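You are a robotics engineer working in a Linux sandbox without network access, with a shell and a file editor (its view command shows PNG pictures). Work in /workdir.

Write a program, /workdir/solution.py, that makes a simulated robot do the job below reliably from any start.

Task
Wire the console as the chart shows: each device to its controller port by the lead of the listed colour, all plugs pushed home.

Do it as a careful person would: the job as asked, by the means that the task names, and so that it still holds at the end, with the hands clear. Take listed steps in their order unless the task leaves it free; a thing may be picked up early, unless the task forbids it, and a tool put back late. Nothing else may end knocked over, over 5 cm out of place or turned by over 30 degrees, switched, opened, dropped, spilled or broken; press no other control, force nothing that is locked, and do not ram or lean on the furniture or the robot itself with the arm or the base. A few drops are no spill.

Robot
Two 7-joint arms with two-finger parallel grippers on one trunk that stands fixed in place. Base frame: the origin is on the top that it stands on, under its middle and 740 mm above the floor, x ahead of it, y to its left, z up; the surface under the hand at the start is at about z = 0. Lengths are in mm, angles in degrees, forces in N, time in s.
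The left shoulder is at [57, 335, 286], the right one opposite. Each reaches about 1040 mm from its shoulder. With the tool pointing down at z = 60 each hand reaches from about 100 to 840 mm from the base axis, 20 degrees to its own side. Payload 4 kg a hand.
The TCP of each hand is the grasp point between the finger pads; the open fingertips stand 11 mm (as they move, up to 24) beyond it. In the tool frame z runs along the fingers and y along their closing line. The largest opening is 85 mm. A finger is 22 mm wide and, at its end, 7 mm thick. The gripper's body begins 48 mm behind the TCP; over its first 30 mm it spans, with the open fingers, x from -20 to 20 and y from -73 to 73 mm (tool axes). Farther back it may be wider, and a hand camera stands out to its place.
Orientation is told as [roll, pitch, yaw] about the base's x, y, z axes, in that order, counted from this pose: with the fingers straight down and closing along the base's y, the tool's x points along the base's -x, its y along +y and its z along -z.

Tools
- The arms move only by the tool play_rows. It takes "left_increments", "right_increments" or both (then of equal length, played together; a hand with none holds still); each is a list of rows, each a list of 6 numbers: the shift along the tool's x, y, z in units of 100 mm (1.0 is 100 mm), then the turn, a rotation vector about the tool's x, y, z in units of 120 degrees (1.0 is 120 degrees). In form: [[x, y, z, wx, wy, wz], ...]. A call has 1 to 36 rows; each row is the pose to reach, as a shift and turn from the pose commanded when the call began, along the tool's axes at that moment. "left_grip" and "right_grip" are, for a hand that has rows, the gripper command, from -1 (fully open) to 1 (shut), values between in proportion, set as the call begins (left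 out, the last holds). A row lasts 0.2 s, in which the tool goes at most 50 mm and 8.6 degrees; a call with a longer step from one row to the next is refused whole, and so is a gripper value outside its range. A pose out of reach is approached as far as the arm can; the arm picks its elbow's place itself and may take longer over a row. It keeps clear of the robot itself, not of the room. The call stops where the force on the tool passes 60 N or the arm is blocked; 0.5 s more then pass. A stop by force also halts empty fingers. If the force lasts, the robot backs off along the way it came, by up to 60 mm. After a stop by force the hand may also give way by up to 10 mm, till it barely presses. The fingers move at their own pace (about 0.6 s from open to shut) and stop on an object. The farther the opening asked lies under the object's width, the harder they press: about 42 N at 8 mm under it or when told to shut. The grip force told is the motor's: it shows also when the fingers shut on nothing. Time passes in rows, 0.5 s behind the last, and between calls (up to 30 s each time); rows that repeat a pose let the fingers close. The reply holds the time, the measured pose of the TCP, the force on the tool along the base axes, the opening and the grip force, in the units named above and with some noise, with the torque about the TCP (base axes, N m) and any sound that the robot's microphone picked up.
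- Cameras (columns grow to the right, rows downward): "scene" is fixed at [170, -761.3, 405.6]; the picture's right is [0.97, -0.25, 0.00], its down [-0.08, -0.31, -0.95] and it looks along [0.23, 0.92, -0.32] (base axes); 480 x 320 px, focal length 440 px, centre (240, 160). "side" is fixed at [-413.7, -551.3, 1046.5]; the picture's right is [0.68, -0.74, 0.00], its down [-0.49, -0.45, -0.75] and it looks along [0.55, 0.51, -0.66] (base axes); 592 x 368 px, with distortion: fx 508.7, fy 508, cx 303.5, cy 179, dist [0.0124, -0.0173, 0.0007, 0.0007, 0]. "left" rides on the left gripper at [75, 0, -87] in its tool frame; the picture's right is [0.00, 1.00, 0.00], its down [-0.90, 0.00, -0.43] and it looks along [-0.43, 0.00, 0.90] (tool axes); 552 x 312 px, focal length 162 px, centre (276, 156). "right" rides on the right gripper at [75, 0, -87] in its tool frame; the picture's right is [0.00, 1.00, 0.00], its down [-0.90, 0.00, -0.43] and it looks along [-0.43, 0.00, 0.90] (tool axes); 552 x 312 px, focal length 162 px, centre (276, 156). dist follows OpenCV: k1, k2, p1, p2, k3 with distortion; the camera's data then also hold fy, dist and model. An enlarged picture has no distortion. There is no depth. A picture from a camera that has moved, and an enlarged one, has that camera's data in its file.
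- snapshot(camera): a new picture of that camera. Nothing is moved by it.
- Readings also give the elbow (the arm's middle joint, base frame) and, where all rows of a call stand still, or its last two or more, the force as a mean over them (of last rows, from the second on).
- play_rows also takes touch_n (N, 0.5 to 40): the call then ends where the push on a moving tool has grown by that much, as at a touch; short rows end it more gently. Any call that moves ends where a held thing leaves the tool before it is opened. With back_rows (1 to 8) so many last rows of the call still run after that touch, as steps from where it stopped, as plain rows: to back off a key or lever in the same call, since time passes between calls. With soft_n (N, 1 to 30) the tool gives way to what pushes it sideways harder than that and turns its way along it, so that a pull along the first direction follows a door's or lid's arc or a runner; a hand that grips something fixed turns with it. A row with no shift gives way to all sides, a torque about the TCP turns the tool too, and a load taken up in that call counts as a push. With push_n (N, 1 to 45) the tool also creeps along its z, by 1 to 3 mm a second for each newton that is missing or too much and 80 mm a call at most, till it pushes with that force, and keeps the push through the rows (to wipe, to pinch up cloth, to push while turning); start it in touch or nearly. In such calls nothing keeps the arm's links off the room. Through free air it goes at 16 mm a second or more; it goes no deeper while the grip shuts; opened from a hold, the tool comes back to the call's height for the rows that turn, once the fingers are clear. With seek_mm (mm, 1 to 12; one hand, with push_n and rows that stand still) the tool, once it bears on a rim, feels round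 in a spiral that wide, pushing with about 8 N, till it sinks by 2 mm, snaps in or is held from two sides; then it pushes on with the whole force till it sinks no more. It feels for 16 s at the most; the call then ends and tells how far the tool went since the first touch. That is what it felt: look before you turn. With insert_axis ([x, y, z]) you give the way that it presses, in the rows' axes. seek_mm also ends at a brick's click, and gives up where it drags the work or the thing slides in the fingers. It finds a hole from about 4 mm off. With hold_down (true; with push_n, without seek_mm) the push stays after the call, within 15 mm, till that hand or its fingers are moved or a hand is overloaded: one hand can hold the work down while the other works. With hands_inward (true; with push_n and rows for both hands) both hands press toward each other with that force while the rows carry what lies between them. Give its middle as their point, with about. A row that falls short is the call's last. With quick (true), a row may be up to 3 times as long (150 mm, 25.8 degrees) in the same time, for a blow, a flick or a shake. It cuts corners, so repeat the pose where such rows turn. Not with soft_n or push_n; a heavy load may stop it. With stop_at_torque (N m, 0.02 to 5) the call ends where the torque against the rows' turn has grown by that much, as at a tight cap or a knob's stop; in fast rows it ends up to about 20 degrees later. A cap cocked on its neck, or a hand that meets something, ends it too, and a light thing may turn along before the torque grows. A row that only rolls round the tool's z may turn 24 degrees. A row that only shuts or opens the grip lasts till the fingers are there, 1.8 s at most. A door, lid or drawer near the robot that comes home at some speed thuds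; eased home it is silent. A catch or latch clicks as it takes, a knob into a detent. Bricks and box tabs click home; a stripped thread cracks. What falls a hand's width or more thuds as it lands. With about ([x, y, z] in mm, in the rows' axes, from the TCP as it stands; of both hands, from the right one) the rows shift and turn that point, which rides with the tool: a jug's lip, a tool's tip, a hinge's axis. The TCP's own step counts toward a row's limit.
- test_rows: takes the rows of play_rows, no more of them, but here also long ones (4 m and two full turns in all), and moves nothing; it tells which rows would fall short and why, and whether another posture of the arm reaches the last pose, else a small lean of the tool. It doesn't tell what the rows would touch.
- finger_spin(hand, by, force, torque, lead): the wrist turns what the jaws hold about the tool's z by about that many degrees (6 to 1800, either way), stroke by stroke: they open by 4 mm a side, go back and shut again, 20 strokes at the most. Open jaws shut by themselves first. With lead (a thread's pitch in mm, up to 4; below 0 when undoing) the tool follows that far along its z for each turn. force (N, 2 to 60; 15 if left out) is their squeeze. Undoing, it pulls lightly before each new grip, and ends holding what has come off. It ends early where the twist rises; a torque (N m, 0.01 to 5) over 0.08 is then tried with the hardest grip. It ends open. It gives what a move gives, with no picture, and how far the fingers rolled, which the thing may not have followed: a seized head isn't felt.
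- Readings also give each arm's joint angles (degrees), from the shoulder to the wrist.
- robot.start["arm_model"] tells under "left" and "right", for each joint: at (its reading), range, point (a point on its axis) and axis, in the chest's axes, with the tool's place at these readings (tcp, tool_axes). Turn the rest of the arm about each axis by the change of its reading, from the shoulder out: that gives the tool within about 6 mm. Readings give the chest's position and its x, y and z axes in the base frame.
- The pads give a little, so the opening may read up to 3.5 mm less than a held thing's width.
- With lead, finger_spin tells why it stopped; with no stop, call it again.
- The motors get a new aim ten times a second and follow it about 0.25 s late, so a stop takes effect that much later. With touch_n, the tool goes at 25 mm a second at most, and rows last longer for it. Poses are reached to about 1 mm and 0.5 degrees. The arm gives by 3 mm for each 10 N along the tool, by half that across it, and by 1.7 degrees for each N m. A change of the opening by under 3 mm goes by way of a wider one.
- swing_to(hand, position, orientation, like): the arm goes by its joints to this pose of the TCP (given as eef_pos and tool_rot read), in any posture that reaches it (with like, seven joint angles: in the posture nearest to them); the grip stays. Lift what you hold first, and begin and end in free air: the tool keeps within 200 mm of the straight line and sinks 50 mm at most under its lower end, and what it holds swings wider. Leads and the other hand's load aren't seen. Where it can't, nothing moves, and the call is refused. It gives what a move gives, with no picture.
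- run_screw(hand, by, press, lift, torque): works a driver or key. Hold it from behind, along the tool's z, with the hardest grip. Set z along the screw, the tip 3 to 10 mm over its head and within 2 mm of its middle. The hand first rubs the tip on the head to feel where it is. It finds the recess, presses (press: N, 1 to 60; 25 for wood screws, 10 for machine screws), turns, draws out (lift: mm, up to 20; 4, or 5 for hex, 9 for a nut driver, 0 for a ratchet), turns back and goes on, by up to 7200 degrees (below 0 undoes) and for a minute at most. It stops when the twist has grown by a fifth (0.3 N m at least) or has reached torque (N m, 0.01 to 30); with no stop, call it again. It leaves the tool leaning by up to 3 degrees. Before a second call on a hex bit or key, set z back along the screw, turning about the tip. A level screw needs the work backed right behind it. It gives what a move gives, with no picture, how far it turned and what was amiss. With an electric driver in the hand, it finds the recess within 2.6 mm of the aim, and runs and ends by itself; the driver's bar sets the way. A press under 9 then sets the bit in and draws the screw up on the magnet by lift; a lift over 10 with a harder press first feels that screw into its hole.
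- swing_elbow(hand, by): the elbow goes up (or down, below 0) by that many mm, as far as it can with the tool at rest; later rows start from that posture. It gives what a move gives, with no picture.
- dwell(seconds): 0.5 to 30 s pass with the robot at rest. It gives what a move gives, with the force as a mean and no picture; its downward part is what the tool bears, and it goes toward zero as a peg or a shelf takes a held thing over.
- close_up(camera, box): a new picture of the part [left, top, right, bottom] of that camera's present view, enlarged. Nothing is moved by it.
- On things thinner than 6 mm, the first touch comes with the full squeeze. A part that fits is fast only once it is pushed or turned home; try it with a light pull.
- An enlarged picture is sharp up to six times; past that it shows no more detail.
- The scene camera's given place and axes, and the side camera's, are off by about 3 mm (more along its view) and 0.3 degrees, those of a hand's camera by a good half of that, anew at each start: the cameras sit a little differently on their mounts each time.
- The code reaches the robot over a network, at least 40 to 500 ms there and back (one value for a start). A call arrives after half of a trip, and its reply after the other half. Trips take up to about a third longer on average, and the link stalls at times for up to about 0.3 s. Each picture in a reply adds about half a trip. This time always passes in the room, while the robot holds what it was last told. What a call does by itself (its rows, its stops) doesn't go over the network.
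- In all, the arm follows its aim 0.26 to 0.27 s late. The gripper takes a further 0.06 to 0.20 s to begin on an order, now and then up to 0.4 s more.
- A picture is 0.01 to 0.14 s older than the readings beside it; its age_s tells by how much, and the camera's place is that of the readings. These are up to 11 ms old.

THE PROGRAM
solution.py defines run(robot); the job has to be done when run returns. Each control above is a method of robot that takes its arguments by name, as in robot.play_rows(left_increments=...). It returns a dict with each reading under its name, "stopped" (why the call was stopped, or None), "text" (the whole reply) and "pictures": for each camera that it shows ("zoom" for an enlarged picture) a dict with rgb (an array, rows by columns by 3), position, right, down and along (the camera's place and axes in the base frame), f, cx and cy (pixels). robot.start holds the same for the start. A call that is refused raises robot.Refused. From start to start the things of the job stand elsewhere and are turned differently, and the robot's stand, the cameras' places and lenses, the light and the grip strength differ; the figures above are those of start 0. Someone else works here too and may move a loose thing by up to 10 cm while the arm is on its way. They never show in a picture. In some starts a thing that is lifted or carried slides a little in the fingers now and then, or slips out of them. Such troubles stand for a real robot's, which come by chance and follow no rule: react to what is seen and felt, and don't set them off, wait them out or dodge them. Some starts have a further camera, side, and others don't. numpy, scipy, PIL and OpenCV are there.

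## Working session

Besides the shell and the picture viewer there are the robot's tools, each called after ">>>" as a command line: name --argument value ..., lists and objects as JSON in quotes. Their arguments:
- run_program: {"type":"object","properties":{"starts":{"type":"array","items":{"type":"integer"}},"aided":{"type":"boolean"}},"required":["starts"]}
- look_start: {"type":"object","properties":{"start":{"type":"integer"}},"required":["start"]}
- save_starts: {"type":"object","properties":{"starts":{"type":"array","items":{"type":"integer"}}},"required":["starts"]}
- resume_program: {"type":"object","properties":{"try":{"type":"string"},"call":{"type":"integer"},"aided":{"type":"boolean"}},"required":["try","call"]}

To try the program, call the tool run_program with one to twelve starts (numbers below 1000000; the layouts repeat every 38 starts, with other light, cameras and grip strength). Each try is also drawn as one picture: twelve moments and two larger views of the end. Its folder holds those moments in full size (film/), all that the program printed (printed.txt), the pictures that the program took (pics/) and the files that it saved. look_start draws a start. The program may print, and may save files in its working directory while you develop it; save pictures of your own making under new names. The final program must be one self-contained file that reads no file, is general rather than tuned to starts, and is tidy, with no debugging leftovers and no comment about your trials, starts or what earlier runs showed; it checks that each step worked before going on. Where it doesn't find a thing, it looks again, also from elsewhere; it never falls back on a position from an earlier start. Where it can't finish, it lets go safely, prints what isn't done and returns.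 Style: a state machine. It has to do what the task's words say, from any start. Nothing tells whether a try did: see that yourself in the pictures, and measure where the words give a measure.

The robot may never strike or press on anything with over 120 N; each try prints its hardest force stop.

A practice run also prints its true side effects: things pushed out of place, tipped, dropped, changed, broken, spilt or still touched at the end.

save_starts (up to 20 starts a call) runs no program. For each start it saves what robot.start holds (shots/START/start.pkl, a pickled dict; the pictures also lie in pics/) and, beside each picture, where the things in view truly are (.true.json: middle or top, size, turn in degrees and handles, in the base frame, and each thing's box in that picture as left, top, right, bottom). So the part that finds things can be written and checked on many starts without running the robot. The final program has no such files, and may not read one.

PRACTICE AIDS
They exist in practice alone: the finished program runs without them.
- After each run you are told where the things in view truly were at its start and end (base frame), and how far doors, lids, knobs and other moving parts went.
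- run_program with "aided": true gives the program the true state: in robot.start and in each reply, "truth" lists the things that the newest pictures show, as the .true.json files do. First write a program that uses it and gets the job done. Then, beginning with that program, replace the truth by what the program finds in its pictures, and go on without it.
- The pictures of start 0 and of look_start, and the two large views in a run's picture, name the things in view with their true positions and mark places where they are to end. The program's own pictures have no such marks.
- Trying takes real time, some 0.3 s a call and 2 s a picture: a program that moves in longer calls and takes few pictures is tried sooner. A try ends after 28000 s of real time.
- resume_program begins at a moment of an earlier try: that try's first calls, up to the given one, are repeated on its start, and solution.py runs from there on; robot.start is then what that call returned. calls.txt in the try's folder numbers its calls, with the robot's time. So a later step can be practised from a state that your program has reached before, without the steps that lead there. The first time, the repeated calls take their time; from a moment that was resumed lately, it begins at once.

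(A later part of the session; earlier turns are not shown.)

```bash
cd /workdir; ls -la . dev dev/src runs; cat dev/build.sh; cat dev/wrap.py
```

```text
.:
total 48
drwxr-xr-x  8 agent agent  4096 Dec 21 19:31 .
drwxr-xr-x 22 root  root   4096 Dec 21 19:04 ..
drwxr-xr-x  3 agent agent  4096 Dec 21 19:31 dev
drwxr-xr-x  2 agent agent  4096 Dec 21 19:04 pics
drwxr-xr-x  7 agent agent  4096 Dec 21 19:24 runs
drwxr-xr-x 30 agent agent  4096 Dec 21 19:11 shots
-rw-r--r--  1 agent agent 10975 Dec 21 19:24 solution.py
drwxr-xr-x  3 agent agent  4096 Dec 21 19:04 start0
drwxr-xr-x  2 agent agent  4096 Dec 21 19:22 view

dev:
total 72
drwxr-xr-x 3 agent agent 4096 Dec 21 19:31 .
drwxr-xr-x 8 agent agent 4096 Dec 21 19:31 ..
-rw-r--r-- 1 agent agent 3777 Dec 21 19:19 base.py
-rwxr-xr-x 1 agent agent  184 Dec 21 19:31 build.sh
-rw-r--r-- 1 agent agent 2215 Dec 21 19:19 exp1.py
-rw-r--r-- 1 agent agent 3971 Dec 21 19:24 exp2.py
-rw-r--r-- 1 agent agent 1397 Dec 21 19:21 feas.py
-rw-r--r-- 1 agent agent 3246 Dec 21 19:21 kin.py
-rw-r--r-- 1 agent agent 1211 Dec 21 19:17 meas.py
-rw-r--r-- 1 agent agent 1381 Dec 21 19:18 meas2.py
-rw-r--r-- 1 agent agent 1209 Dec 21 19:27 meas3.py
-rw-r--r-- 1 agent agent  952 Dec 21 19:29 meas4.py
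-rw-r--r-- 1 agent agent  675 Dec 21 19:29 meas5.py
-rw-r--r-- 1 agent agent  651 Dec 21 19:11 mont.py
-rw-r--r-- 1 agent agent  362 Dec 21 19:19 showlog.py
-rw-r--r-- 1 agent agent  415 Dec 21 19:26 showpics.py
drwxr-xr-x 2 agent agent 4096 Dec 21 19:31 src
-rw-r--r-- 1 agent agent 1590 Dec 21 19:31 wrap.py

dev/src:
total 32
drwxr-xr-x 2 agent agent  4096 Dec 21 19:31 .
drwxr-xr-x 3 agent agent  4096 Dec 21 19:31 ..
-rw-r--r-- 1 agent agent 14102 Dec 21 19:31 a_core.py
-rw-r--r-- 1 agent agent  7705 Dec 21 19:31 b_motion.py

runs:
total 28
drwxr-xr-x 7 agent agent 4096 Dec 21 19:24 .
drwxr-xr-x 8 agent agent 4096 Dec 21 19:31 ..
drwxr-xr-x 4 agent agent 4096 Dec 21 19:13 003_start7
drwxr-xr-x 4 agent agent 4096 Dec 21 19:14 004_start6
drwxr-xr-x 4 agent agent 4096 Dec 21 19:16 005_start14
drwxr-xr-x 4 agent agent 4096 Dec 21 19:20 006_start6
drwxr-xr-x 4 agent agent 4096 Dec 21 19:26 007_start6
#!/bin/bash
cd /workdir/dev
cat src/*.py > sol.py
cp sol.py ../solution.py
for f in "$@"; do cat $f >> ../solution.py; done
python3 -m py_compile ../solution.py; rm -rf ../__pycache__


# ======== DEV RECORDER
import pickle as _pk, time as _tm, traceback as _tb
class _Rec:
    def __init__(s, robot):
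        s.r = robot; s.start = robot.start; s.Refused = robot.Refused; s.log = [('start', {}, s._slim(robot.start), 0)]; s.n = 0
    def _slim(s, o):
        o = dict(o); o['pictures'] = {k: {**v, 'rgb': cv2.imencode('.png', v['rgb'])[1]} for k, v in o.get('pictures', {}).items()}; return o
    def __getattr__(s, name):
        def f(**kw):
            t = _tm.time(); s.n += 1
            try: o = getattr(s.r, name)(**kw)
            except s.r.Refused as e:
                print(f'   [{s.n}] {name} REFUSED', e); s.log.append((name, kw, {'refused': str(e)}, 0)); raise
            s.log.append((name, kw, s._slim(o), _tm.time() - t))
            if 'left_eef_pos' in o:
                h = 'right' if kw.get('hand') == 'right' or 'right_increments' in kw else 'left'
                ex = [l[:150] for l in o['text'].split('\n') if not l.startswith(('time_s', 'left_', 'right_', 'chest', 'left joints', 'right joints'))]
                print(f'   [{s.n}] t={o["time_s"]} ({_tm.time()-t:.0f}) {name[:5]} {h[0]}', o[h + '_eef_pos'], 'F', o[h + '_force'], 'w', o[h + '_grip_width'], 'q', np.round(o[h + '_joint angles']).astype(int).tolist(), *ex)
            else: print(f'   [{s.n}] {name}')
            return o
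        return f
_run = run
def run(robot):
    r = _Rec(robot); t = _tm.time()
    try: _run(r)
    except Exception: print(_tb.format_exc())
    _pk.dump(r.log, open('log.pkl', 'wb'))
    print('\n' * 3 + ' ' * 4000 + 'real %.0f s' % (_tm.time() - t))
```

```bash
cd /workdir; cat dev/src/a_core.py
```

```text
"""Wires the console as its chart shows.

The left hand does the work and the looking; the right arm is parked out of its way. A plug is
taken at a slant from behind, so that a quarter turn of the hand stands it over its socket with the
pin in full view of the hand camera. A plug that can't be taken like that is first laid down anew.
Lengths are in mm and angles in degrees, in the base frame unless a name says otherwise.
"""
import itertools
import re
import warnings
from dataclasses import dataclass, field

import cv2
import numpy as np
from scipy.optimize import least_squares, linear_sum_assignment, minimize
from scipy.spatial.transform import Rotation

warnings.filterwarnings("ignore", "Gimbal lock")

UP = np.array([0.0, 0.0, 1.0])
TOOL_DOWN = np.diag([-1.0, 1.0, -1.0])

# The console, in its own frame: x along the rows, y from the ports to the devices.
DECK = 46.0
CONSOLE_HALF = np.array([160.0, 105.0])
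RING = 9.0
PORTS = {f"{kind} {n + 1}": (first + 37.3 * n, -40.5)
         for kind, first in (("IN", -134.5), ("OUT", 22.6)) for n in range(4)}
DEVICES = {name: (62.4 * (n - 2), 40.5) for n, name in
           enumerate(("START BUTTON", "GUARD SWITCH", "CUBE SENSOR", "READY LAMP", "BUZZER"))}
SOCKETS = {**PORTS, **DEVICES}

# The chart, in its own frame: x to the right along its foot, y toward its back.
CARD_HALF, CARD_HEIGHT, CARD_LEAN, STAND_DEPTH = 210.0, 302.0, np.radians(29.0), 193.0
CARD_ROWS = 209.5 - 44.7 * np.arange(5)
SWATCH = (-23.0, 108.0)

# A plug, along its axis from its middle toward the pin.
TIP, FACE, REAR, TAIL, RADIUS = 25.5, 11.5, -16.5, -25.5, 6.5
CORD = 390.0
COLOURS = ("red", "yellow", "green", "blue", "white")

# The hand, in the tool frame.
FINGERTIP, PAD_HALF = 24.0, 11.0
CAMERA_AT = np.array([75.0, 0.0, -87.0])
CAMERA_AXES = np.array([[0, 1, 0], [-0.9031, 0, -0.4294], [-0.4294, 0, 0.9031]]).T
OPEN, AJAR = 26.0, 22.0


class Setback(Exception):
    """A step didn't work; the job goes on from a new look."""


# ---------------------------------------------------------------- geometry

def unit(v):
    v = np.asarray(v, float)
    return v / np.maximum(np.linalg.norm(v, axis=-1, keepdims=True), 1e-9)


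def heading(azimuth, pitch=0.0):
    a, p = np.broadcast_arrays(np.radians(azimuth), np.radians(pitch))
    return np.stack([np.cos(a) * np.cos(p), np.sin(a) * np.cos(p), np.sin(p)], -1)


def azimuth_of(v):
    return np.degrees(np.arctan2(v[..., 1], v[..., 0]))


def angle_between(a, b):
    return np.degrees(np.arccos(np.clip((unit(a) * unit(b)).sum(-1), -1, 1)))


def frame(x, z):
    """Axes with this z and an x as near as may be to the given one."""
    z = unit(z)
    x = unit(x - z * (x * z).sum(-1, keepdims=True))
    x, z = np.broadcast_arrays(x, z)
    return np.stack([x, np.cross(z, x), z], -1)


def grid(*axes):
    return np.stack(np.meshgrid(*axes, indexing="ij"), -1).reshape(-1, len(axes)).astype(float)


def ramp(x, low, high):
    return np.clip((x - low) / (high - low), 0, 1)


def box_distance(points, low, high):
    out = np.maximum(low - points, points - high)
    return np.linalg.norm(np.maximum(out, 0), axis=-1) + np.minimum(out.max(-1), 0)


def segment_distance(points, a, b):
    along = b - a
    t = ((points - a) * along).sum(-1, keepdims=True) / (along * along).sum(-1, keepdims=True)
    return np.linalg.norm(points - a - np.clip(t, 0, 1) * along, axis=-1)


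@dataclass
class Place:
    """Where a thing stands on the table."""
    x: float
    y: float
    yaw: float

    @property
    def axes(self):
        return frame(heading(self.yaw), UP)

    def to_base(self, points):
        return np.asarray(points, float) @ self.axes.T + [self.x, self.y, 0]

    def to_own(self, points):
        return (np.asarray(points, float) - [self.x, self.y, 0]) @ self.axes


@dataclass
class Plug:
    """A plug's middle and the way its pin points."""
    middle: np.ndarray
    axis: np.ndarray

    def at(self, along):
        return self.middle + np.multiply.outer(along, self.axis)

    def to_base(self, position, axes):
        return Plug(position + axes @ self.middle, axes @ self.axis)

    def to_tool(self, position, axes):
        return Plug((self.middle - position) @ axes, self.axis @ axes)

    def balls(self):
        along = np.array([22.0, 16.0, 6.0, -2.5, -11.0, -21.0])
        return np.c_[self.at(along), [2.5, 2.5, RADIUS, RADIUS, RADIUS, 3.5]]


# ---------------------------------------------------------------- the arm and what is in its way

class Arm:
    """Kinematics of a seven-joint arm, for many postures at once."""

    def __init__(self, start, hand):
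        model = start["arm_model"][hand]
        chest, turn = np.array(start["chest position"]), np.array(start["chest axes"]).T
        points = np.vstack([model["point"], model["tcp"]]) @ turn.T + chest
        axes = unit(np.array(model["axis"]) @ turn.T)
        tool = turn @ np.array(model["tool_axes"]).T
        for j, angle in enumerate(model["at"]):
            back = Rotation.from_rotvec(-angle * axes[j], degrees=True).as_matrix()
            points[j + 1:] = points[j] + (points[j + 1:] - points[j]) @ back.T
            axes[j + 1:] = axes[j + 1:] @ back.T
            tool = back @ tool
        self.points, self.axes, self.tool = points, axes, Rotation.from_matrix(tool).as_matrix()
        self.low, self.high = np.array(model["range"]).T
        self.signs = np.round(axes[np.arange(7), [2, 1, 2, 1, 2, 1, 2]])
        self.shoulder = np.array([points[0, 0], points[0, 1], points[1, 2]])
        self.upper, self.fore, self.hand = np.diff(points[[1, 3, 5, 7], 2])
        self.crosses = np.cross(axes[:, None], np.eye(3)).transpose(0, 2, 1)

    def forward(self, q):
        """TCP, tool axes, joint points and joint axes of each posture."""
        q = np.radians(np.atleast_2d(q))
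        turn = np.broadcast_to(np.eye(3), (len(q), 3, 3))
        point = np.broadcast_to(self.points[0], (len(q), 3))
        points, axes = [], []
        for j, cross in enumerate(self.crosses):
            points.append(point)
            axes.append(turn @ self.axes[j])
            angle = q[:, j, None, None]
            turn = turn @ (np.eye(3) + np.sin(angle) * cross + (1 - np.cos(angle)) * (cross @ cross))
            point = point + turn @ (self.points[j + 1] - self.points[j])
        return point, turn @ self.tool, np.stack(points, 1), np.stack(axes, 1)

    def margin(self, q):
        return np.minimum(q - self.low, self.high - q).min(-1)

    def refine(self, q, position, axes=None, steps=3):
        """The postures nearest to q that reach the pose, or the position alone."""
        q = np.array(np.atleast_2d(q), float)
        for _ in range(steps):
            tcp, tool, points, joint_axes = self.forward(q)
            error = (position - tcp) / 300
            jacobian = np.cross(joint_axes, tcp[:, None] - points) / 300
            ease = np.ones(q.shape + (1,))
            if axes is None:
                ease = ramp(np.minimum(q - self.low, self.high - q), 4, 40)[..., None]
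            else:
                turn = Rotation.from_matrix(axes @ tool.transpose(0, 2, 1)).as_rotvec()
                error = np.hstack([error, turn])
                jacobian = np.concatenate([jacobian, joint_axes], 2)
            normal = jacobian.transpose(0, 2, 1) @ (ease * jacobian) + 1e-4 * np.eye(error.shape[1])
            q += np.degrees(((ease * jacobian) @ np.linalg.solve(normal, error[..., None]))[..., 0])
        return q

    def postures(self, position, axes):
        """Postures that reach a pose, over the elbow's places and both ways to bend the wrist."""
        reach = position - axes[:, 2] * self.hand - self.shoulder
        span = np.linalg.norm(reach)
        if not 255 < span < self.upper + self.fore - 12:
            return np.zeros((0, 7))
        line = frame(UP, reach)
        ahead = (self.upper ** 2 - self.fore ** 2 + span ** 2) / (2 * span)
        swivel = heading(np.arange(-100, 101, 10)) * np.sqrt(self.upper ** 2 - ahead ** 2)
        elbow = (swivel + ahead * UP) @ line.T
        hinge = np.cross(elbow, reach - elbow)
        upper, fore = (frame(np.cross(hinge, link), link) for link in (elbow, reach - elbow))
        shoulder = Rotation.from_matrix(upper).as_euler("ZYZ", degrees=True)
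        wrist = Rotation.from_matrix(fore.transpose(0, 2, 1) @ axes @ self.tool.T).as_euler("ZYZ", degrees=True)
        bend = angle_between(elbow, reach - elbow)[:, None]
        q = np.vstack([np.hstack([shoulder, bend, way]) for way in (wrist, wrist * [1, -1, 1] + [180, 0, 180])])
        q = (q * self.signs + 180) % 360 - 180
        q = q[self.margin(q) > 0]
        if len(q):
            q = self.refine(q, position, axes)
            q = q[(np.linalg.norm(self.forward(q)[0] - position, axis=1) < 1) & (self.margin(q) > 5)]
        return q


def hand_boxes(width):
    """The half of the hand at y > 0 as boxes (low corner, high corner); the fingers come first."""
    y = width / 2
    return np.array([
        [[-PAD_HALF, y, -14], [PAD_HALF, y + 7, FINGERTIP]],
        [[-PAD_HALF, y + 7, -14], [PAD_HALF, y + 13.5, 17]],
        [[-14, y, -35], [14, y + 36, -14]],
        [[-18, y, -50], [18, y + 48, -35]],
        [[-20, 0, -100], [20, 68, -50]],
        [[-55, 0, -125], [-32, 20, -82]],
        [[64, 0, -121], [96, 15, -88]],
        [[37, 0, -170], [78, 47, -135]],
        [[-38, 0, -200], [38, 38, -100]]], float)


def hand_points(width, boxes=slice(None)):
    corners = np.array([c for box in hand_boxes(width)[boxes] for c in itertools.product(*box.T)])
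    return np.unique(np.vstack([corners, corners * [1, -1, 1]]), axis=0)


class Room:
    """What the left arm has to keep clear of."""
    MAST = [((0, 0, 0), (0, 0, 60), 58), ((-100, 0, 100), (55, 0, 100), 35),
            ((-10, 0, 100), (-125, 0, 620), 30), ((-125, 0, 620), (-125, 0, 1200), 35)]

    def __init__(self):
        self.console = self.chart = self.wall = None
        self.posts = [(np.array(a, float), np.array(b, float), r) for a, b, r in self.MAST]
        self.standing = {}
        self.lying = []

    def socket(self, name):
        return self.console.to_base([*SOCKETS[name], DECK])

    def seated(self, name):
        return Plug(self.socket(name) + FACE * UP, -UP)

    def on_console(self, points, rim=0.0):
        return (np.abs(self.console.to_own(points)[..., :2]) < CONSOLE_HALF + rim).all(-1)

    def ground(self, points):
        return np.where(self.on_console(points), DECK, 0.0)

    def to_ground(self, points):
        """Distance to the table and the console's case."""
        gap = points[..., 2]
        if self.console:
            case = box_distance(self.console.to_own(points), np.r_[-CONSOLE_HALF, -50], np.r_[CONSOLE_HALF, DECK])
            gap = np.minimum(gap, case)
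        return gap

    def to_furniture(self, points):
        """Distance to the chart, the wall behind it and the robot's posts."""
        gap = np.min([segment_distance(points, a, b) - r for a, b, r in self.posts], 0)
        if not self.chart:
            return np.minimum(gap, points[..., 2] - CARD_HEIGHT)
        x, y, z = np.moveaxis(self.chart.to_own(points), -1, 0)
        sides = np.stack([np.abs(x) - CARD_HALF, np.maximum.reduce([
            z * np.sin(CARD_LEAN) - y * np.cos(CARD_LEAN), z - CARD_HEIGHT * np.cos(CARD_LEAN), y - STAND_DEPTH])], -1)
        card = np.linalg.norm(np.maximum(sides, 0), axis=-1) + np.minimum(sides.max(-1), 0)
        return np.minimum.reduce([gap, card, -self.wall.to_own(points)[..., 1]])

    def balls(self):
        """The devices and the plugs, as rows of centre and radius."""
        if not self.console:
            return np.zeros((0, 4))
        tops = np.array([[x + dx, 82 + dy, DECK + 8] for x, _ in DEVICES.values() for dx, dy in grid((-9, 9), (-6, 6))])
        plugs = [self.seated(name) for name in self.standing] + self.lying
        return np.vstack([np.c_[self.console.to_base(tops), np.full(len(tops), 10.0)]] + [p.balls() for p in plugs])

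    def arches(self):
        """Where the cords rise from the standing plugs."""
        return np.array([[*self.socket(name) + 50 * UP, 30] for name in self.standing]).reshape(-1, 4)


def hand_to_balls(positions, axes, width, balls):
    """For each pose, the hand's least distance to the balls."""
    if not len(balls):
        return np.full(len(positions), 1000.0)
    local = (balls[:, :3] - positions[:, None]) @ axes
    local[..., 1] = np.abs(local[..., 1])
    boxes = hand_boxes(width)
    return (box_distance(local[:, :, None], boxes[:, 0], boxes[:, 1]).min(2) - balls[:, 3]).min(1)


def placed(points, positions, axes):
    return positions[:, None] + points @ axes.transpose(0, 2, 1)


def hand_fits(room, positions, axes, width):
    """Clearance of the hand at work: the fingertips may come within 1 mm of the ground."""
    tips, rest = (placed(hand_points(width, part), positions, axes) for part in (slice(2), slice(2, None)))
    edges = placed(grid((-PAD_HALF, PAD_HALF), (-width / 2 - 7, 0, width / 2 + 7), (-7, 0, 8, 16)), positions, axes)
    gap = np.minimum.reduce([room.to_ground(rest).min(1) - 5, room.to_furniture(rest).min(1) - 12,
                             room.to_furniture(tips).min(1) - 5, room.to_ground(edges).min(1) + 4,
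                             hand_to_balls(positions, axes, width, room.balls())])
    return np.where(room.to_ground(tips).min(1) > 0.8, gap, -1.0)


def links_gap(room, arm, q):
    """Clearance of the arm's links from the room, and of its hand from the arm itself."""
    tcp, _, joints, _ = arm.forward(q)
    elbow, wrist = joints[:, 3, None], joints[:, 5, None]
    share = np.linspace(0, 1, 6)[:, None]
    upper = elbow + share[:3] * (arm.shoulder - elbow)
    lower = np.concatenate([elbow + share * (wrist - elbow), wrist + 0.55 * share * (tcp[:, None] - wrist)], 1)
    links = np.concatenate([upper, lower], 1)
    hand = wrist + share * (tcp[:, None] - wrist)
    return np.minimum.reduce([room.to_furniture(links).min(1) - 50, links[..., 2].min(1) - 105,
                              segment_distance(hand, arm.shoulder, elbow).min(1) - 125])
```

```bash
cd /workdir; cat dev/src/b_motion.py; cat dev/mont.py dev/showpics.py
```

```text
# ---------------------------------------------------------------- moving

@dataclass
class Load:
    """A plug in the hand (tool frame), and the point that its cord is tied to, if any."""
    plug: Plug
    anchor: np.ndarray = None


class Hand:
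    """One arm: its readings, its straight moves and its swings between postures."""

    def __init__(self, robot, side, room):
        self.robot, self.side, self.room = robot, side, room
        self.arm = Arm(robot.start, side)
        self.reply = robot.start
        self.aim = self.pose
        self.load = None

    def reading(self, name):
        return np.array(self.reply[f"{self.side}_{name}"], float)

    @property
    def pose(self):
        turn = Rotation.from_euler("xyz", self.reading("tool_rot"), degrees=True)
        return self.reading("eef_pos"), turn.as_matrix() @ TOOL_DOWN

    @property
    def joints(self):
        return self.reading("joint angles")

    @property
    def width(self):
        return float(self.reading("grip_width"))

    def heard(self, sound):
        return bool(re.search(rf"heard:.*{sound}", self.reply["text"]))

    def line(self, *goals, axes=None, width=None, step=40.0, **options):
        """Goes straight through the positions; tells whether it got to the last one."""
        origin, start_axes = self.aim
        axes = start_axes if axes is None else axes
        turn = Rotation.from_matrix(start_axes.T @ axes).as_rotvec(degrees=True)
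        path, last = [], origin
        for goal in goals:
            count = int(np.ceil(max(np.linalg.norm(goal - last) / step, np.linalg.norm(turn) / 8, 1)))
            path += list(np.linspace(last, goal, count + 1)[1:])
            last = goal
        turning = max(np.ceil(np.linalg.norm(turn) / 8), 1)
        rows = [[*((p - origin) @ start_axes / 100), *(turn / 120 * min((i + 1) / turning, 1))]
                for i, p in enumerate(path)]
        options[f"{self.side}_increments"] = np.array(rows).tolist()
        if width is not None:
            options[f"{self.side}_grip"] = 1 - 2 * width / 85
        try:
            self.reply = self.robot.play_rows(**options)
        except self.robot.Refused as refusal:
            raise Setback(f"a move was refused: {refusal}") from None
        arrived = not self.reply["stopped"] and np.linalg.norm(self.pose[0] - last) < 6
        self.aim = (np.array(last, float), axes) if arrived and "push_n" not in options else self.pose
        return arrived

    def grip(self, width):
        self.line(self.aim[0], width=width)

    def swing(self, q):
        position, axes = (x[0] for x in self.arm.forward(q)[:2])
        angles = Rotation.from_matrix(axes @ TOOL_DOWN).as_euler("xyz", degrees=True)
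        try:
            self.reply = self.robot.swing_to(hand=self.side, position=position.tolist(),
                                             orientation=angles.tolist(), like=q.tolist())
        except self.robot.Refused:
            return False
        arrived = not self.reply["stopped"] and np.linalg.norm(self.pose[0] - position) < 6
        self.aim = (position, axes) if arrived else self.pose
        if not arrived:
            raise Setback(f"a swing ended early: {self.reply['stopped']}")
        return True

    def gap(self, q):
        """Clearance of the whole arm, with what it holds, in each posture."""
        tcp, tool = self.arm.forward(q)[:2]
        points = hand_points(OPEN)
        if self.load:
            points = np.vstack([points, self.load.plug.at(TIP)])
        points = placed(points, tcp, tool)
        balls = np.vstack([self.room.balls(), self.room.arches()])
        return np.minimum.reduce([self.room.to_ground(points).min(1) - 10, self.room.to_furniture(points).min(1),
                                  hand_to_balls(tcp, tool, OPEN, balls), links_gap(self.room, self.arm, q)])

    def passable(self, vias):
        """Whether swings through these postures stay clear, near their straight lines and within the cord's reach."""
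        legs = [np.linspace(a, b, int(np.abs(b - a).max() / 4) + 3) for a, b in zip(vias, vias[1:])]
        if self.arm.margin(vias[1:]).min() < 4:
            return False
        tracks = [self.arm.forward(leg)[0] for leg in legs]
        for tcp in tracks:
            if (segment_distance(tcp, tcp[0], tcp[-1] + 1e-3).max() > (60 if self.load else 150)
                    or tcp[:, 2].min() < min(tcp[0, 2], tcp[-1, 2]) - 35):
                return False
        tcp = np.vstack(tracks)
        if self.load and self.load.anchor is not None:
            stretch = np.linalg.norm(tcp - self.load.anchor, axis=1)
            if stretch.max() > max(0.8 * CORD, stretch[0] + 5, stretch[-1] + 5):
                return False
        gap = self.gap(np.vstack(legs))
        near_ends = [gap[end] - 3 + 0.1 * np.linalg.norm(tcp - tcp[end], axis=1) for end in (0, -1)]
        return bool((gap >= np.minimum(np.minimum(*near_ends), 25)).all())

    def route(self, start, goal, thorough=False):
        """The postures to swing through, the goal among them, or None."""
        ends = self.arm.forward([start, goal])[0]
        shapes = [(1, 0), (2, 0), (2, 50), (3, 30), (3, 90), (4, 60), (4, 160)]
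        if thorough:
            shapes = [(5, 0), (6, 100), (6, 220), (5, 320)]
        for count, rise in shapes:
            vias = np.linspace(start, goal, count + 1)
            if count > 1:
                track = np.linspace(*ends, count + 1)[1:-1] + rise * UP
                vias[1:-1] = self.arm.refine(vias[1:-1], track, steps=5)
            if self.passable(vias):
                return vias[1:]
        return None

    def travel(self, goals):
        """Goes to the first of the postures that there is a way to, and returns its index."""
        for thorough in (False, True):
            for index, goal in enumerate(goals):
                vias = self.route(self.joints, goal, thorough)
                if vias is not None and all(self.swing(q) for q in vias):
                    return index
        raise Setback("there is no free way for the arm")

    def strain(self, q):
        """How awkward each posture is, in the units of joint travel."""
        return (6 * np.maximum(22 - self.arm.margin(q), 0) + 4 * np.maximum(20 - np.abs(q[:, 5]), 0)
                + 1.5 * np.maximum(70 - links_gap(self.room, self.arm, q), 0))

    def stances(self, position, axes, shifts=()):
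        """Postures at a pose from which straight moves by each of the shifts are free."""
        q = self.arm.postures(position, axes)
        if len(q):
            q = q[links_gap(self.room, self.arm, q) > 8]
        for shift in shifts:
            if len(q):
                there = self.arm.refine(q, position + shift, axes, steps=4)
                q = q[(self.arm.margin(there) > 6) & (links_gap(self.room, self.arm, there) > 3)
                      & (np.abs(there - q).max(1) < 45)
                      & (np.linalg.norm(self.arm.forward(there)[0] - position - shift, axis=1) < 1)]
        return q

    def stance_to_look(self, eye, target):
        """Postures, best first, that have the camera at the eye and the target clear of the fingers."""
        in_tool = frame(np.array([1.0, 0, 0]), np.array([-0.06, 0, 1]))
        found = []
        for azimuth in range(0, 360, 30):
            axes = frame(heading(azimuth), target - eye) @ in_tool.T
            found.append(self.arm.postures(eye - axes @ CAMERA_AT, axes))
        q = np.vstack(found)
        if len(q):
            q = q[self.gap(q) > 20]
        return q[np.argsort(joint_travel(q, self.joints) + self.strain(q))] if len(q) else q


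def joint_travel(a, b):
    return np.linalg.norm((a - b) * [1, 1, 0.7, 1, 0.8, 1, 0.8], axis=-1)
import pickle,sys,numpy as np,cv2
def mont(ims,cols,path,labels=None,scale=1):
    h=max(i.shape[0] for i in ims);w=max(i.shape[1] for i in ims)
    rows=(len(ims)+cols-1)//cols
    M=np.zeros((rows*h,cols*w,3),np.uint8)
    for k,i in enumerate(ims):
        r,c=divmod(k,cols)
        if i.ndim==2: i=np.dstack([i]*3)
        M[r*h:r*h+i.shape[0],c*w:c*w+i.shape[1]]=i
        if labels: cv2.putText(M,str(labels[k]),(c*w+3,r*h+14),0,0.5,(255,0,255),1)
    if scale!=1: M=cv2.resize(M,None,fx=scale,fy=scale,interpolation=cv2.INTER_CUBIC)
    cv2.imwrite(path,M[...,::-1])
def load(s): return pickle.load(open(f'/workdir/shots/{s}/start.pkl','rb'))
import sys,glob
from mont import *
F=sorted(f for f in glob.glob(f'/workdir/runs/{sys.argv[1]}/pics/*.png') if '/000_' not in f)
if len(sys.argv)>2:
    a,b=map(int,sys.argv[2].split(':')); F=[f for f in F if a<=int(f.split('/')[-1].split('_')[0])<=b]
I=[cv2.imread(f)[...,::-1] for f in F]
mont([cv2.resize(i,(552,int(552*i.shape[0]/i.shape[1]))) for i in I],3,'/workdir/view/a.png',[f.split('/')[-1] for f in F])
```

View /workdir/start0/pics/000_scene.png

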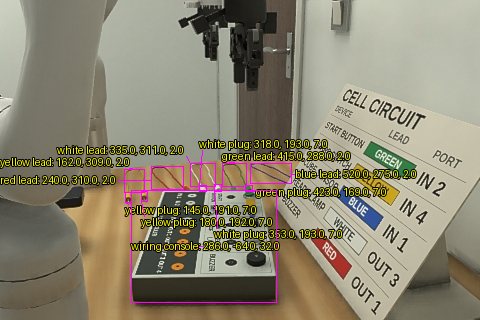

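```bash
cd /workdir/dev; cat exp2.py; cat base.py; ls ../runs/007_start6/pics ../runs/005_start14/pics; python3 showpics.py 007_start6; cat ../shots/0/pics/000_left.true.json | head -c 3000
```

```text
import warnings; warnings.simplefilter('ignore')
def plugs(T,col):
    P=[np.array(t['centre']) for t in T if t['name']==col+' plug']
    K=np.array([t for t in T if t['name']==col+' lead'][0]['corners'])
    out=[]
    for p in P:
        k=K[np.argmin(np.linalg.norm(K-p,axis=1))]; a=p-k; a[2]=0; out.append((p,unit(a)))
    return out
def quick_dir(z,c,col):
    S=2;u,v=np.meshgrid(np.arange(-40,40,.5),np.arange(-40,40,.5))
    q=proj(z,np.dstack([c[0]+u,c[1]+v,u*0+c[2]])).astype(np.float32)
    im=cv2.remap(z['rgb'],q[...,0],q[...,1],1).astype(float)+1; ch=im/im.sum(2,keepdims=True)
    m=np.linalg.norm(ch-np.median(ch[76:84,76:84],axis=(0,1)),axis=2)<0.06
    best=[]
    for az in np.radians(np.arange(0,360,2)):
        s=u*np.cos(az)+v*np.sin(az); t=np.abs(-u*np.sin(az)+v*np.cos(az))
        T=((s>-16.5)&(s<11.5)&(t<6.5))|((s>-35)&(s<0)&(t<2.5)); O=(s>-16)&(s<25)&(t<11)&~T
        best.append((m[T].mean()-m[O].mean(),az))
    sc,az=max(best); print('dir',sc,np.degrees(az)); return np.array([np.cos(az),np.sin(az),0])
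def go(b,h,p,R,pref=0):
    arm=b.arm[h]; q0=np.array(b.last[h+'_joint angles']); Q=arm.postures(p,R)
    t,M,pts,ax=arm.fk(Q); ok=(pts[:,3,2]>330)&(np.linalg.norm(t-p,axis=1)<2)
    Q=Q[ok]; cost=np.linalg.norm(Q-q0,axis=1)+15*np.maximum(0,20-arm.margin(Q)); g=Q[cost.argmin()]
    n=int(np.ceil(np.abs(g-q0).max()/45)); p0=arm.fk(q0)[0][0]
    print('goal',np.round(g),n)
    for i in range(1,n+1):
        q=q0+(g-q0)*i/n; t,M,_,_=arm.fk(q); want=p0+(p-p0)*i/n+UP*30*np.sin(np.pi*i/n)
        for _ in range(4):
            t,M,pts,ax=arm.fk(q); J=np.cross(ax,t[:,None]-pts)[0]; w=np.clip(np.minimum(q-arm.lo,arm.hi-q)/40,0,1)[:,None]
            q=q+np.degrees((w*J)@np.linalg.solve(J.T@(w*J),want-t[0]))
        t,M,_,_=arm.fk(q); t0=time.time()
        try: b.swing(h,t[0],M[0],q); print('   like',np.round(q),'real',round(time.time()-t0,1),'fk err',np.round(arm.fk(b.last[h+'_joint angles'])[0][0]-b.pose(h)[0],1))
        except b.r.Refused as e: print('refused',e,np.round(q))
def pick(b,h,c,a):
    p,R=pick_pose(c,a)
    go(b,h,p+[0,0,70],R)
    b.move(h,p+[0,0,20],R,grip=0.38)
    b.move(h,p,R,touch_n=6,tag='down')
    b.move(h,b.cmd[h][0],grip=1,tag='shut')
    pm,Rm=b.pose(h)
    tip=c+25.5*a; tip[2]=6.5
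    tip=Rm.T@(tip-pm); tip[1]=0; ax=Rm.T@a; ax[1]=0
    b.zoom(h,c,60,'held')
    b.move(h,p+[0,0,90])
    return tip,unit(ax)
def insert(b,h,S,az,tip,ax,C):
    n=np.array([np.cos(np.radians(az)),np.sin(np.radians(az)),0])
    side=np.array([ax[2],0,-ax[0]])
    R=frame(n,-UP)@frame(side,ax).T
    go(b,h,S+[0,0,70]-R@tip,R)
    b.zoom('side',C+[0,100,0],200,'carry')
    b.move(h,S+[0,0,8]-R@tip,R)
    b.zoom(h,S+[0,0,20],60,'hover')
    b.move(h,S+[0,0,-16]-R@tip,R,step=4,touch_n=4,tag='touch')
    print('tip at',b.pose(h)[0]+b.pose(h)[1]@tip-S)
    b.zoom(h,S+[0,0,20],60,'touch')
    o=b.move(h,b.cmd[h][0],hold=2,push_n=20,seek_mm=5,insert_axis=[float(x) for x in ax],tag='seek')
    print('tip at',b.pose(h)[0]+b.pose(h)[1]@tip-S)
    b.zoom(h,S+[0,0,20],60,'seated')
    b.move(h,b.cmd[h][0],grip=0.42,tag='open')
    b.move(h,b.cmd[h][0]-R[:,2]*40)
    b.zoom(h,S+[0,0,20],60,'left')
    b.move(h,b.cmd[h][0]-R[:,2]*100+[0,0,60])
    b.zoom('side',C+[0,100,0],200,'after')
    b.zoom('scene',C+[0,100,0],160,'after2')
    print([t for t in b.truth if 'green' in t['name']])
def run(robot):
    b=B(robot); T=robot.start['truth']; b.arm={h:Arm(robot.start,h) for h in('left','right')}
    C=np.array([353,117,50.]); RC=Rz(-81)
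    S=lambda n:C+RC@[*PORT[n],0]
    b.move('right',[330,-400,446])
    (c,a),(c2,a2)=plugs(T,'green')
    tip,ax=pick(b,'left',c,a)
    insert(b,'left',S('START'),-70,tip,ax,C)
    go(b,'left',np.array([450,380,220.]),Rz(0)@R0)
    z=b.zoom('left',c2,150,'look')
    P=[np.array(t['centre']) for t in b.truth if t['name']=='green plug']; c=min(P,key=lambda p:p[2])
    tip,ax=pick(b,'left',c,quick_dir(z,c,'green'))
    insert(b,'left',S('IN2'),-120,tip,ax,C)
    b.save()
import pickle, time
import numpy as np, cv2
from scipy.spatial.transform import Rotation as Rot
R0=np.diag([-1.,1,-1]); UP=np.array([0,0,1.])
def rot_of(rpy): return Rot.from_euler('xyz',rpy,degrees=True).as_matrix()@R0
def rpy_of(R): return Rot.from_matrix(R@R0).as_euler('xyz',degrees=True)
def Rz(a): return Rot.from_euler('z',a,degrees=True).as_matrix()
def Ry(a): return Rot.from_euler('y',a,degrees=True).as_matrix()
def Rx(a): return Rot.from_euler('x',a,degrees=True).as_matrix()
def unit(v): v=np.asarray(v,float); return v/np.linalg.norm(v)
def proj(c,P):
    d=np.asarray(P,float)-c['position']; z=d@c['along']
    return np.stack([c['cx']+c['f']*(d@c['right'])/z,c['cy']+c['f']*(d@c['down'])/z],-1)
def frame(x,z): return np.column_stack([x,np.cross(z,x),z])
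class B:
    def __init__(s,robot):
        s.r=robot; s.last=robot.start; s.log=[]; s.cams=dict(robot.start.get('pictures',{}))
        s.cmd={h:s.pose(h) for h in('left','right')}
    def pose(s,h): return np.array(s.last[h+'_eef_pos']),rot_of(s.last[h+'_tool_rot'])
    def take(s,o):
        if 'left_eef_pos' in o: s.last=o
        for k,v in o.get('pictures',{}).items():
            if k!='zoom': s.cams[k]=v
        return o
    def show(s,h,o,tag):
        extra=[l for l in o['text'].split('\n') if not l.startswith(('time_s','left_','right_','chest','left joints','right joints'))]
        print(tag,h,o[h+'_eef_pos'],o[h+'_tool_rot'],'F',o[h+'_force'],'w',o[h+'_grip_width'],o[h+'_finger_force'],'q',np.round(o[h+'_joint angles']).astype(int).tolist(),o['stopped'],extra,'t',o['time_s'])
    def move(s,h,p,R=None,grip=None,step=45,hold=0,tag='',**kw):
        p0,Rc=s.cmd[h]
        if R is None: R=Rc
        d=Rc.T@(np.array(p)-p0); w=Rot.from_matrix(Rc.T@R).as_rotvec(degrees=True)
        n=int(max(1,np.ceil(np.linalg.norm(d)/step),np.ceil(np.linalg.norm(w)/8)))
        rows=[[float(x) for x in np.r_[d/100,w/120]*(i+1)/n] for i in range(n)]
        rows+=[rows[-1]]*hold
        a={h+'_increments':rows}
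        if grip is not None: a[h+'_grip']=grip
        t=time.time()
        o=s.take(s.r.play_rows(**a,**kw))
        s.show(h,o,f'{tag} {np.round(p,1)} real {time.time()-t:.1f}')
        if o['stopped'] or kw.get('push_n') or 'out of reach' in o['text']: s.cmd[h]=s.pose(h)
        else: s.cmd[h]=(np.array(p,float),R)
        return o
    def swing(s,h,p,R,like=None):
        kw={} if like is None else dict(like=[float(x) for x in like])
        o=s.take(s.r.swing_to(hand=h,position=[float(x) for x in p],orientation=[float(x) for x in rpy_of(R)],**kw))
        s.show(h,o,'swing'); s.cmd[h]=(np.array(p,float),R)
    def zoom(s,cam,P,half,name):
        c=s.cams[cam]
        if cam in('left','right'):
            p,R=s.pose(cam); c=dict(c); c['position']=p+R@np.array([75,0,-87.]); c['right']=R[:,1]; c['down']=R@np.array([-.9031,0,-.4294]); c['along']=R@np.array([-.4294,0,.9031])
        u,v=proj(c,P); H,W=c['rgb'].shape[:2]
        hw=half; hh=half*H/W
        u=np.clip(u,hw,W-hw); v=np.clip(v,hh,H-hh)
        o=s.r.close_up(camera=cam,box=[float(u-hw),float(v-hh),float(u+hw),float(v+hh)])
        z=o['pictures']['zoom']; s.truth=o.get('truth')
        s.log.append((name,z,{k:v for k,v in s.last.items() if k!='pictures'},o.get('truth')))
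        return z
    def snap(s,cam,name):
        o=s.take(s.r.snapshot(camera=cam)); z=o['pictures'][cam]; s.truth=o.get('truth')
        s.log.append((name,z,{k:v for k,v in s.last.items() if k!='pictures'},o.get('truth')))
        return o
    def save(s): pickle.dump(s.log,open('log.pkl','wb'))
PORT={n:(u,-40) for n,u in zip('IN1 IN2 IN3 IN4 OUT1 OUT2 OUT3 OUT4'.split(),(-133.5,-96.5,-59.5,-22.5,22.5,59.5,96.5,133.5))}
PORT.update({n:(u,40) for n,u in zip('START GUARD CUBE LAMP BUZZ'.split(),(-124,-62,0,62,124))})
../runs/005_start14/pics:
000_left.json
000_left.png
000_right.json
000_right.png
000_scene.json
000_scene.png
000_side.json
000_side.png
003_zoom.json
003_zoom.png
004_zoom.json
004_zoom.png
008_zoom.json
008_zoom.png
009_zoom.json
009_zoom.png
012_zoom.json
012_zoom.png
013_zoom.json
013_zoom.png
017_zoom.json
017_zoom.png
018_zoom.json
018_zoom.png
023_right.json
023_right.png
024_zoom.json
024_zoom.png
028_right.json
028_right.png
029_zoom.json
029_zoom.png
032_right.json
032_right.png
033_zoom.json
033_zoom.png
037_right.json
037_right.png
038_zoom.json
038_zoom.png
042_right.json
042_right.png
043_zoom.json
043_zoom.png
046_right.json
046_right.png
047_zoom.json
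047_zoom.png
051_right.json
051_right.png
052_zoom.json
052_zoom.png
055_right.json
055_right.png
056_zoom.json
056_zoom.png

../runs/007_start6/pics:
000_left.json
000_left.png
000_right.json
000_right.png
000_scene.json
000_scene.png
000_side.json
000_side.png
012_zoom.json
012_zoom.png
019_zoom.json
019_zoom.png
021_zoom.json
021_zoom.png
023_zoom.json
023_zoom.png
026_zoom.json
026_zoom.png
029_zoom.json
029_zoom.png
031_zoom.json
031_zoom.png
032_zoom.json
032_zoom.png
039_zoom.json
039_zoom.png
{"time_s": 0.0, "things": [{"name": "green lead", "centre": [415.0, 288.0, 2.0], "corners": [[390.0, 195.0, 6.0], [425.0, 192.0, 6.0], [434.0, 368.0, 2.0], [408.0, 369.0, 2.0]], "top_z": 6.0, "box": [74, 101, 165, 126]}, {"name": "green plug", "centre": [388.0, 171.0, 7.0], "size": [13.0, 13.0, 51.0], "yaw": -140.0, "tilt": 90, "foot_top_z": [0.0, 13.0], "box": [49, 97, 74, 105]}, {"name": "green plug", "centre": [423.0, 169.0, 7.0], "size": [13.0, 13.0, 51.0], "yaw": -9.0, "tilt": 90, "foot_top_z": [0.0, 13.0], "box": [57, 114, 83, 121]}, {"name": "yellow lead", "centre": [162.0, 309.0, 2.0], "corners": [[149.0, 389.0, 2.0], [145.0, 215.0, 6.0], [180.0, 215.0, 6.0], [174.0, 390.0, 2.0]], "top_z": 6.0}, {"name": "yellow plug", "centre": [145.0, 191.0, 7.0], "size": [13.0, 13.0, 51.0], "yaw": -8.0, "tilt": 90, "foot_top_z": [0.0, 13.0]}, {"name": "yellow plug", "centre": [180.0, 192.0, 7.0], "size": [13.0, 13.0, 51.0], "yaw": -33.0, "tilt": 90, "foot_top_z": [0.0, 13.0]}, {"name": "blue lead", "centre": [520.0, 275.0, 2.0], "corners": [[478.0, 349.0, 2.0], [534.0, 180.0, 6.0], [567.0, 191.0, 6.0], [503.0, 358.0, 2.0]], "top_z": 6.0, "box": [99, 139, 168, 174]}, {"name": "blue plug", "centre": [541.0, 157.0, 7.0], "size": [13.0, 13.0, 51.0], "yaw": -158.0, "tilt": 90, "foot_top_z":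 [0.0, 13.0], "box": [82, 161, 99, 169]}, {"name": "blue plug", "centre": [574.0, 168.0, 7.0], "size": [13.0, 13.0, 51.0], "yaw": 12.0, "tilt": 90, "foot_top_z": [0.0, 13.0], "box": [93, 172, 110, 180]}, {"name": "white lead", "centre": [335.0, 311.0, 2.0], "corners": [[322.0, 391.0, 2.0], [318.0, 216.0, 6.0], [352.0, 216.0, 6.0], [348.0, 392.0, 2.0]], "top_z": 6.0, "box": [65, 59, 164, 86]}, {"name": "white plug", "centre": [318.0, 193.0, 7.0], "size": [13.0, 13.0, 51.0], "yaw": -136.0, "tilt": 90, "foot_top_z": [0.0, 13.0], "box": [38, 59, 66, 66]}, {"name": "white plug", "centre": [353.0, 193.0, 7.0], "size": [13.0, 13.0, 51.0], "yaw": -4.0, "tilt": 90, "foot_top_z": [0.0, 13.0], "box": [49, 79, 77, 86]}, {"name": "red lead", "centre": [240.0, 310.0, 2.0], "corners": [[213.0, 389.0, 2.0], [243.0, 213.0, 6.0], [277.0, 221.0, 6.0], [238.0, 394.0, 2.0]], "top_z": 6.0, "box": [38, 0, 146, 37]}, {"name": "red plug", "centre": [248.0, 190.0, 7.0], "size": [13.0, 13.0, 51.0], "yaw": -144.0, "tilt": 90, "foot_top_z": [0.0, 13.0], "box": [14, 9, 41, 22]}, {"name": "red plug", "centre": [282.0, 198.0, 7.0], "size": [13.0, 13.0, 51.0], "yaw": 9.0, "tilt": 90, "foot_top_z": [0.0, 13.0], "box": [31, 33, 57, 46]}, {"name": "wiring console", "centre": [286.0, -64.0, 32.0], "size": [320.0, 210.0, 63.0], "yaw": -103.0, "tilt": 0, "foot_top_z": [0.0, 63.0], "box": [0, 60, 25, 121]}]}
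```

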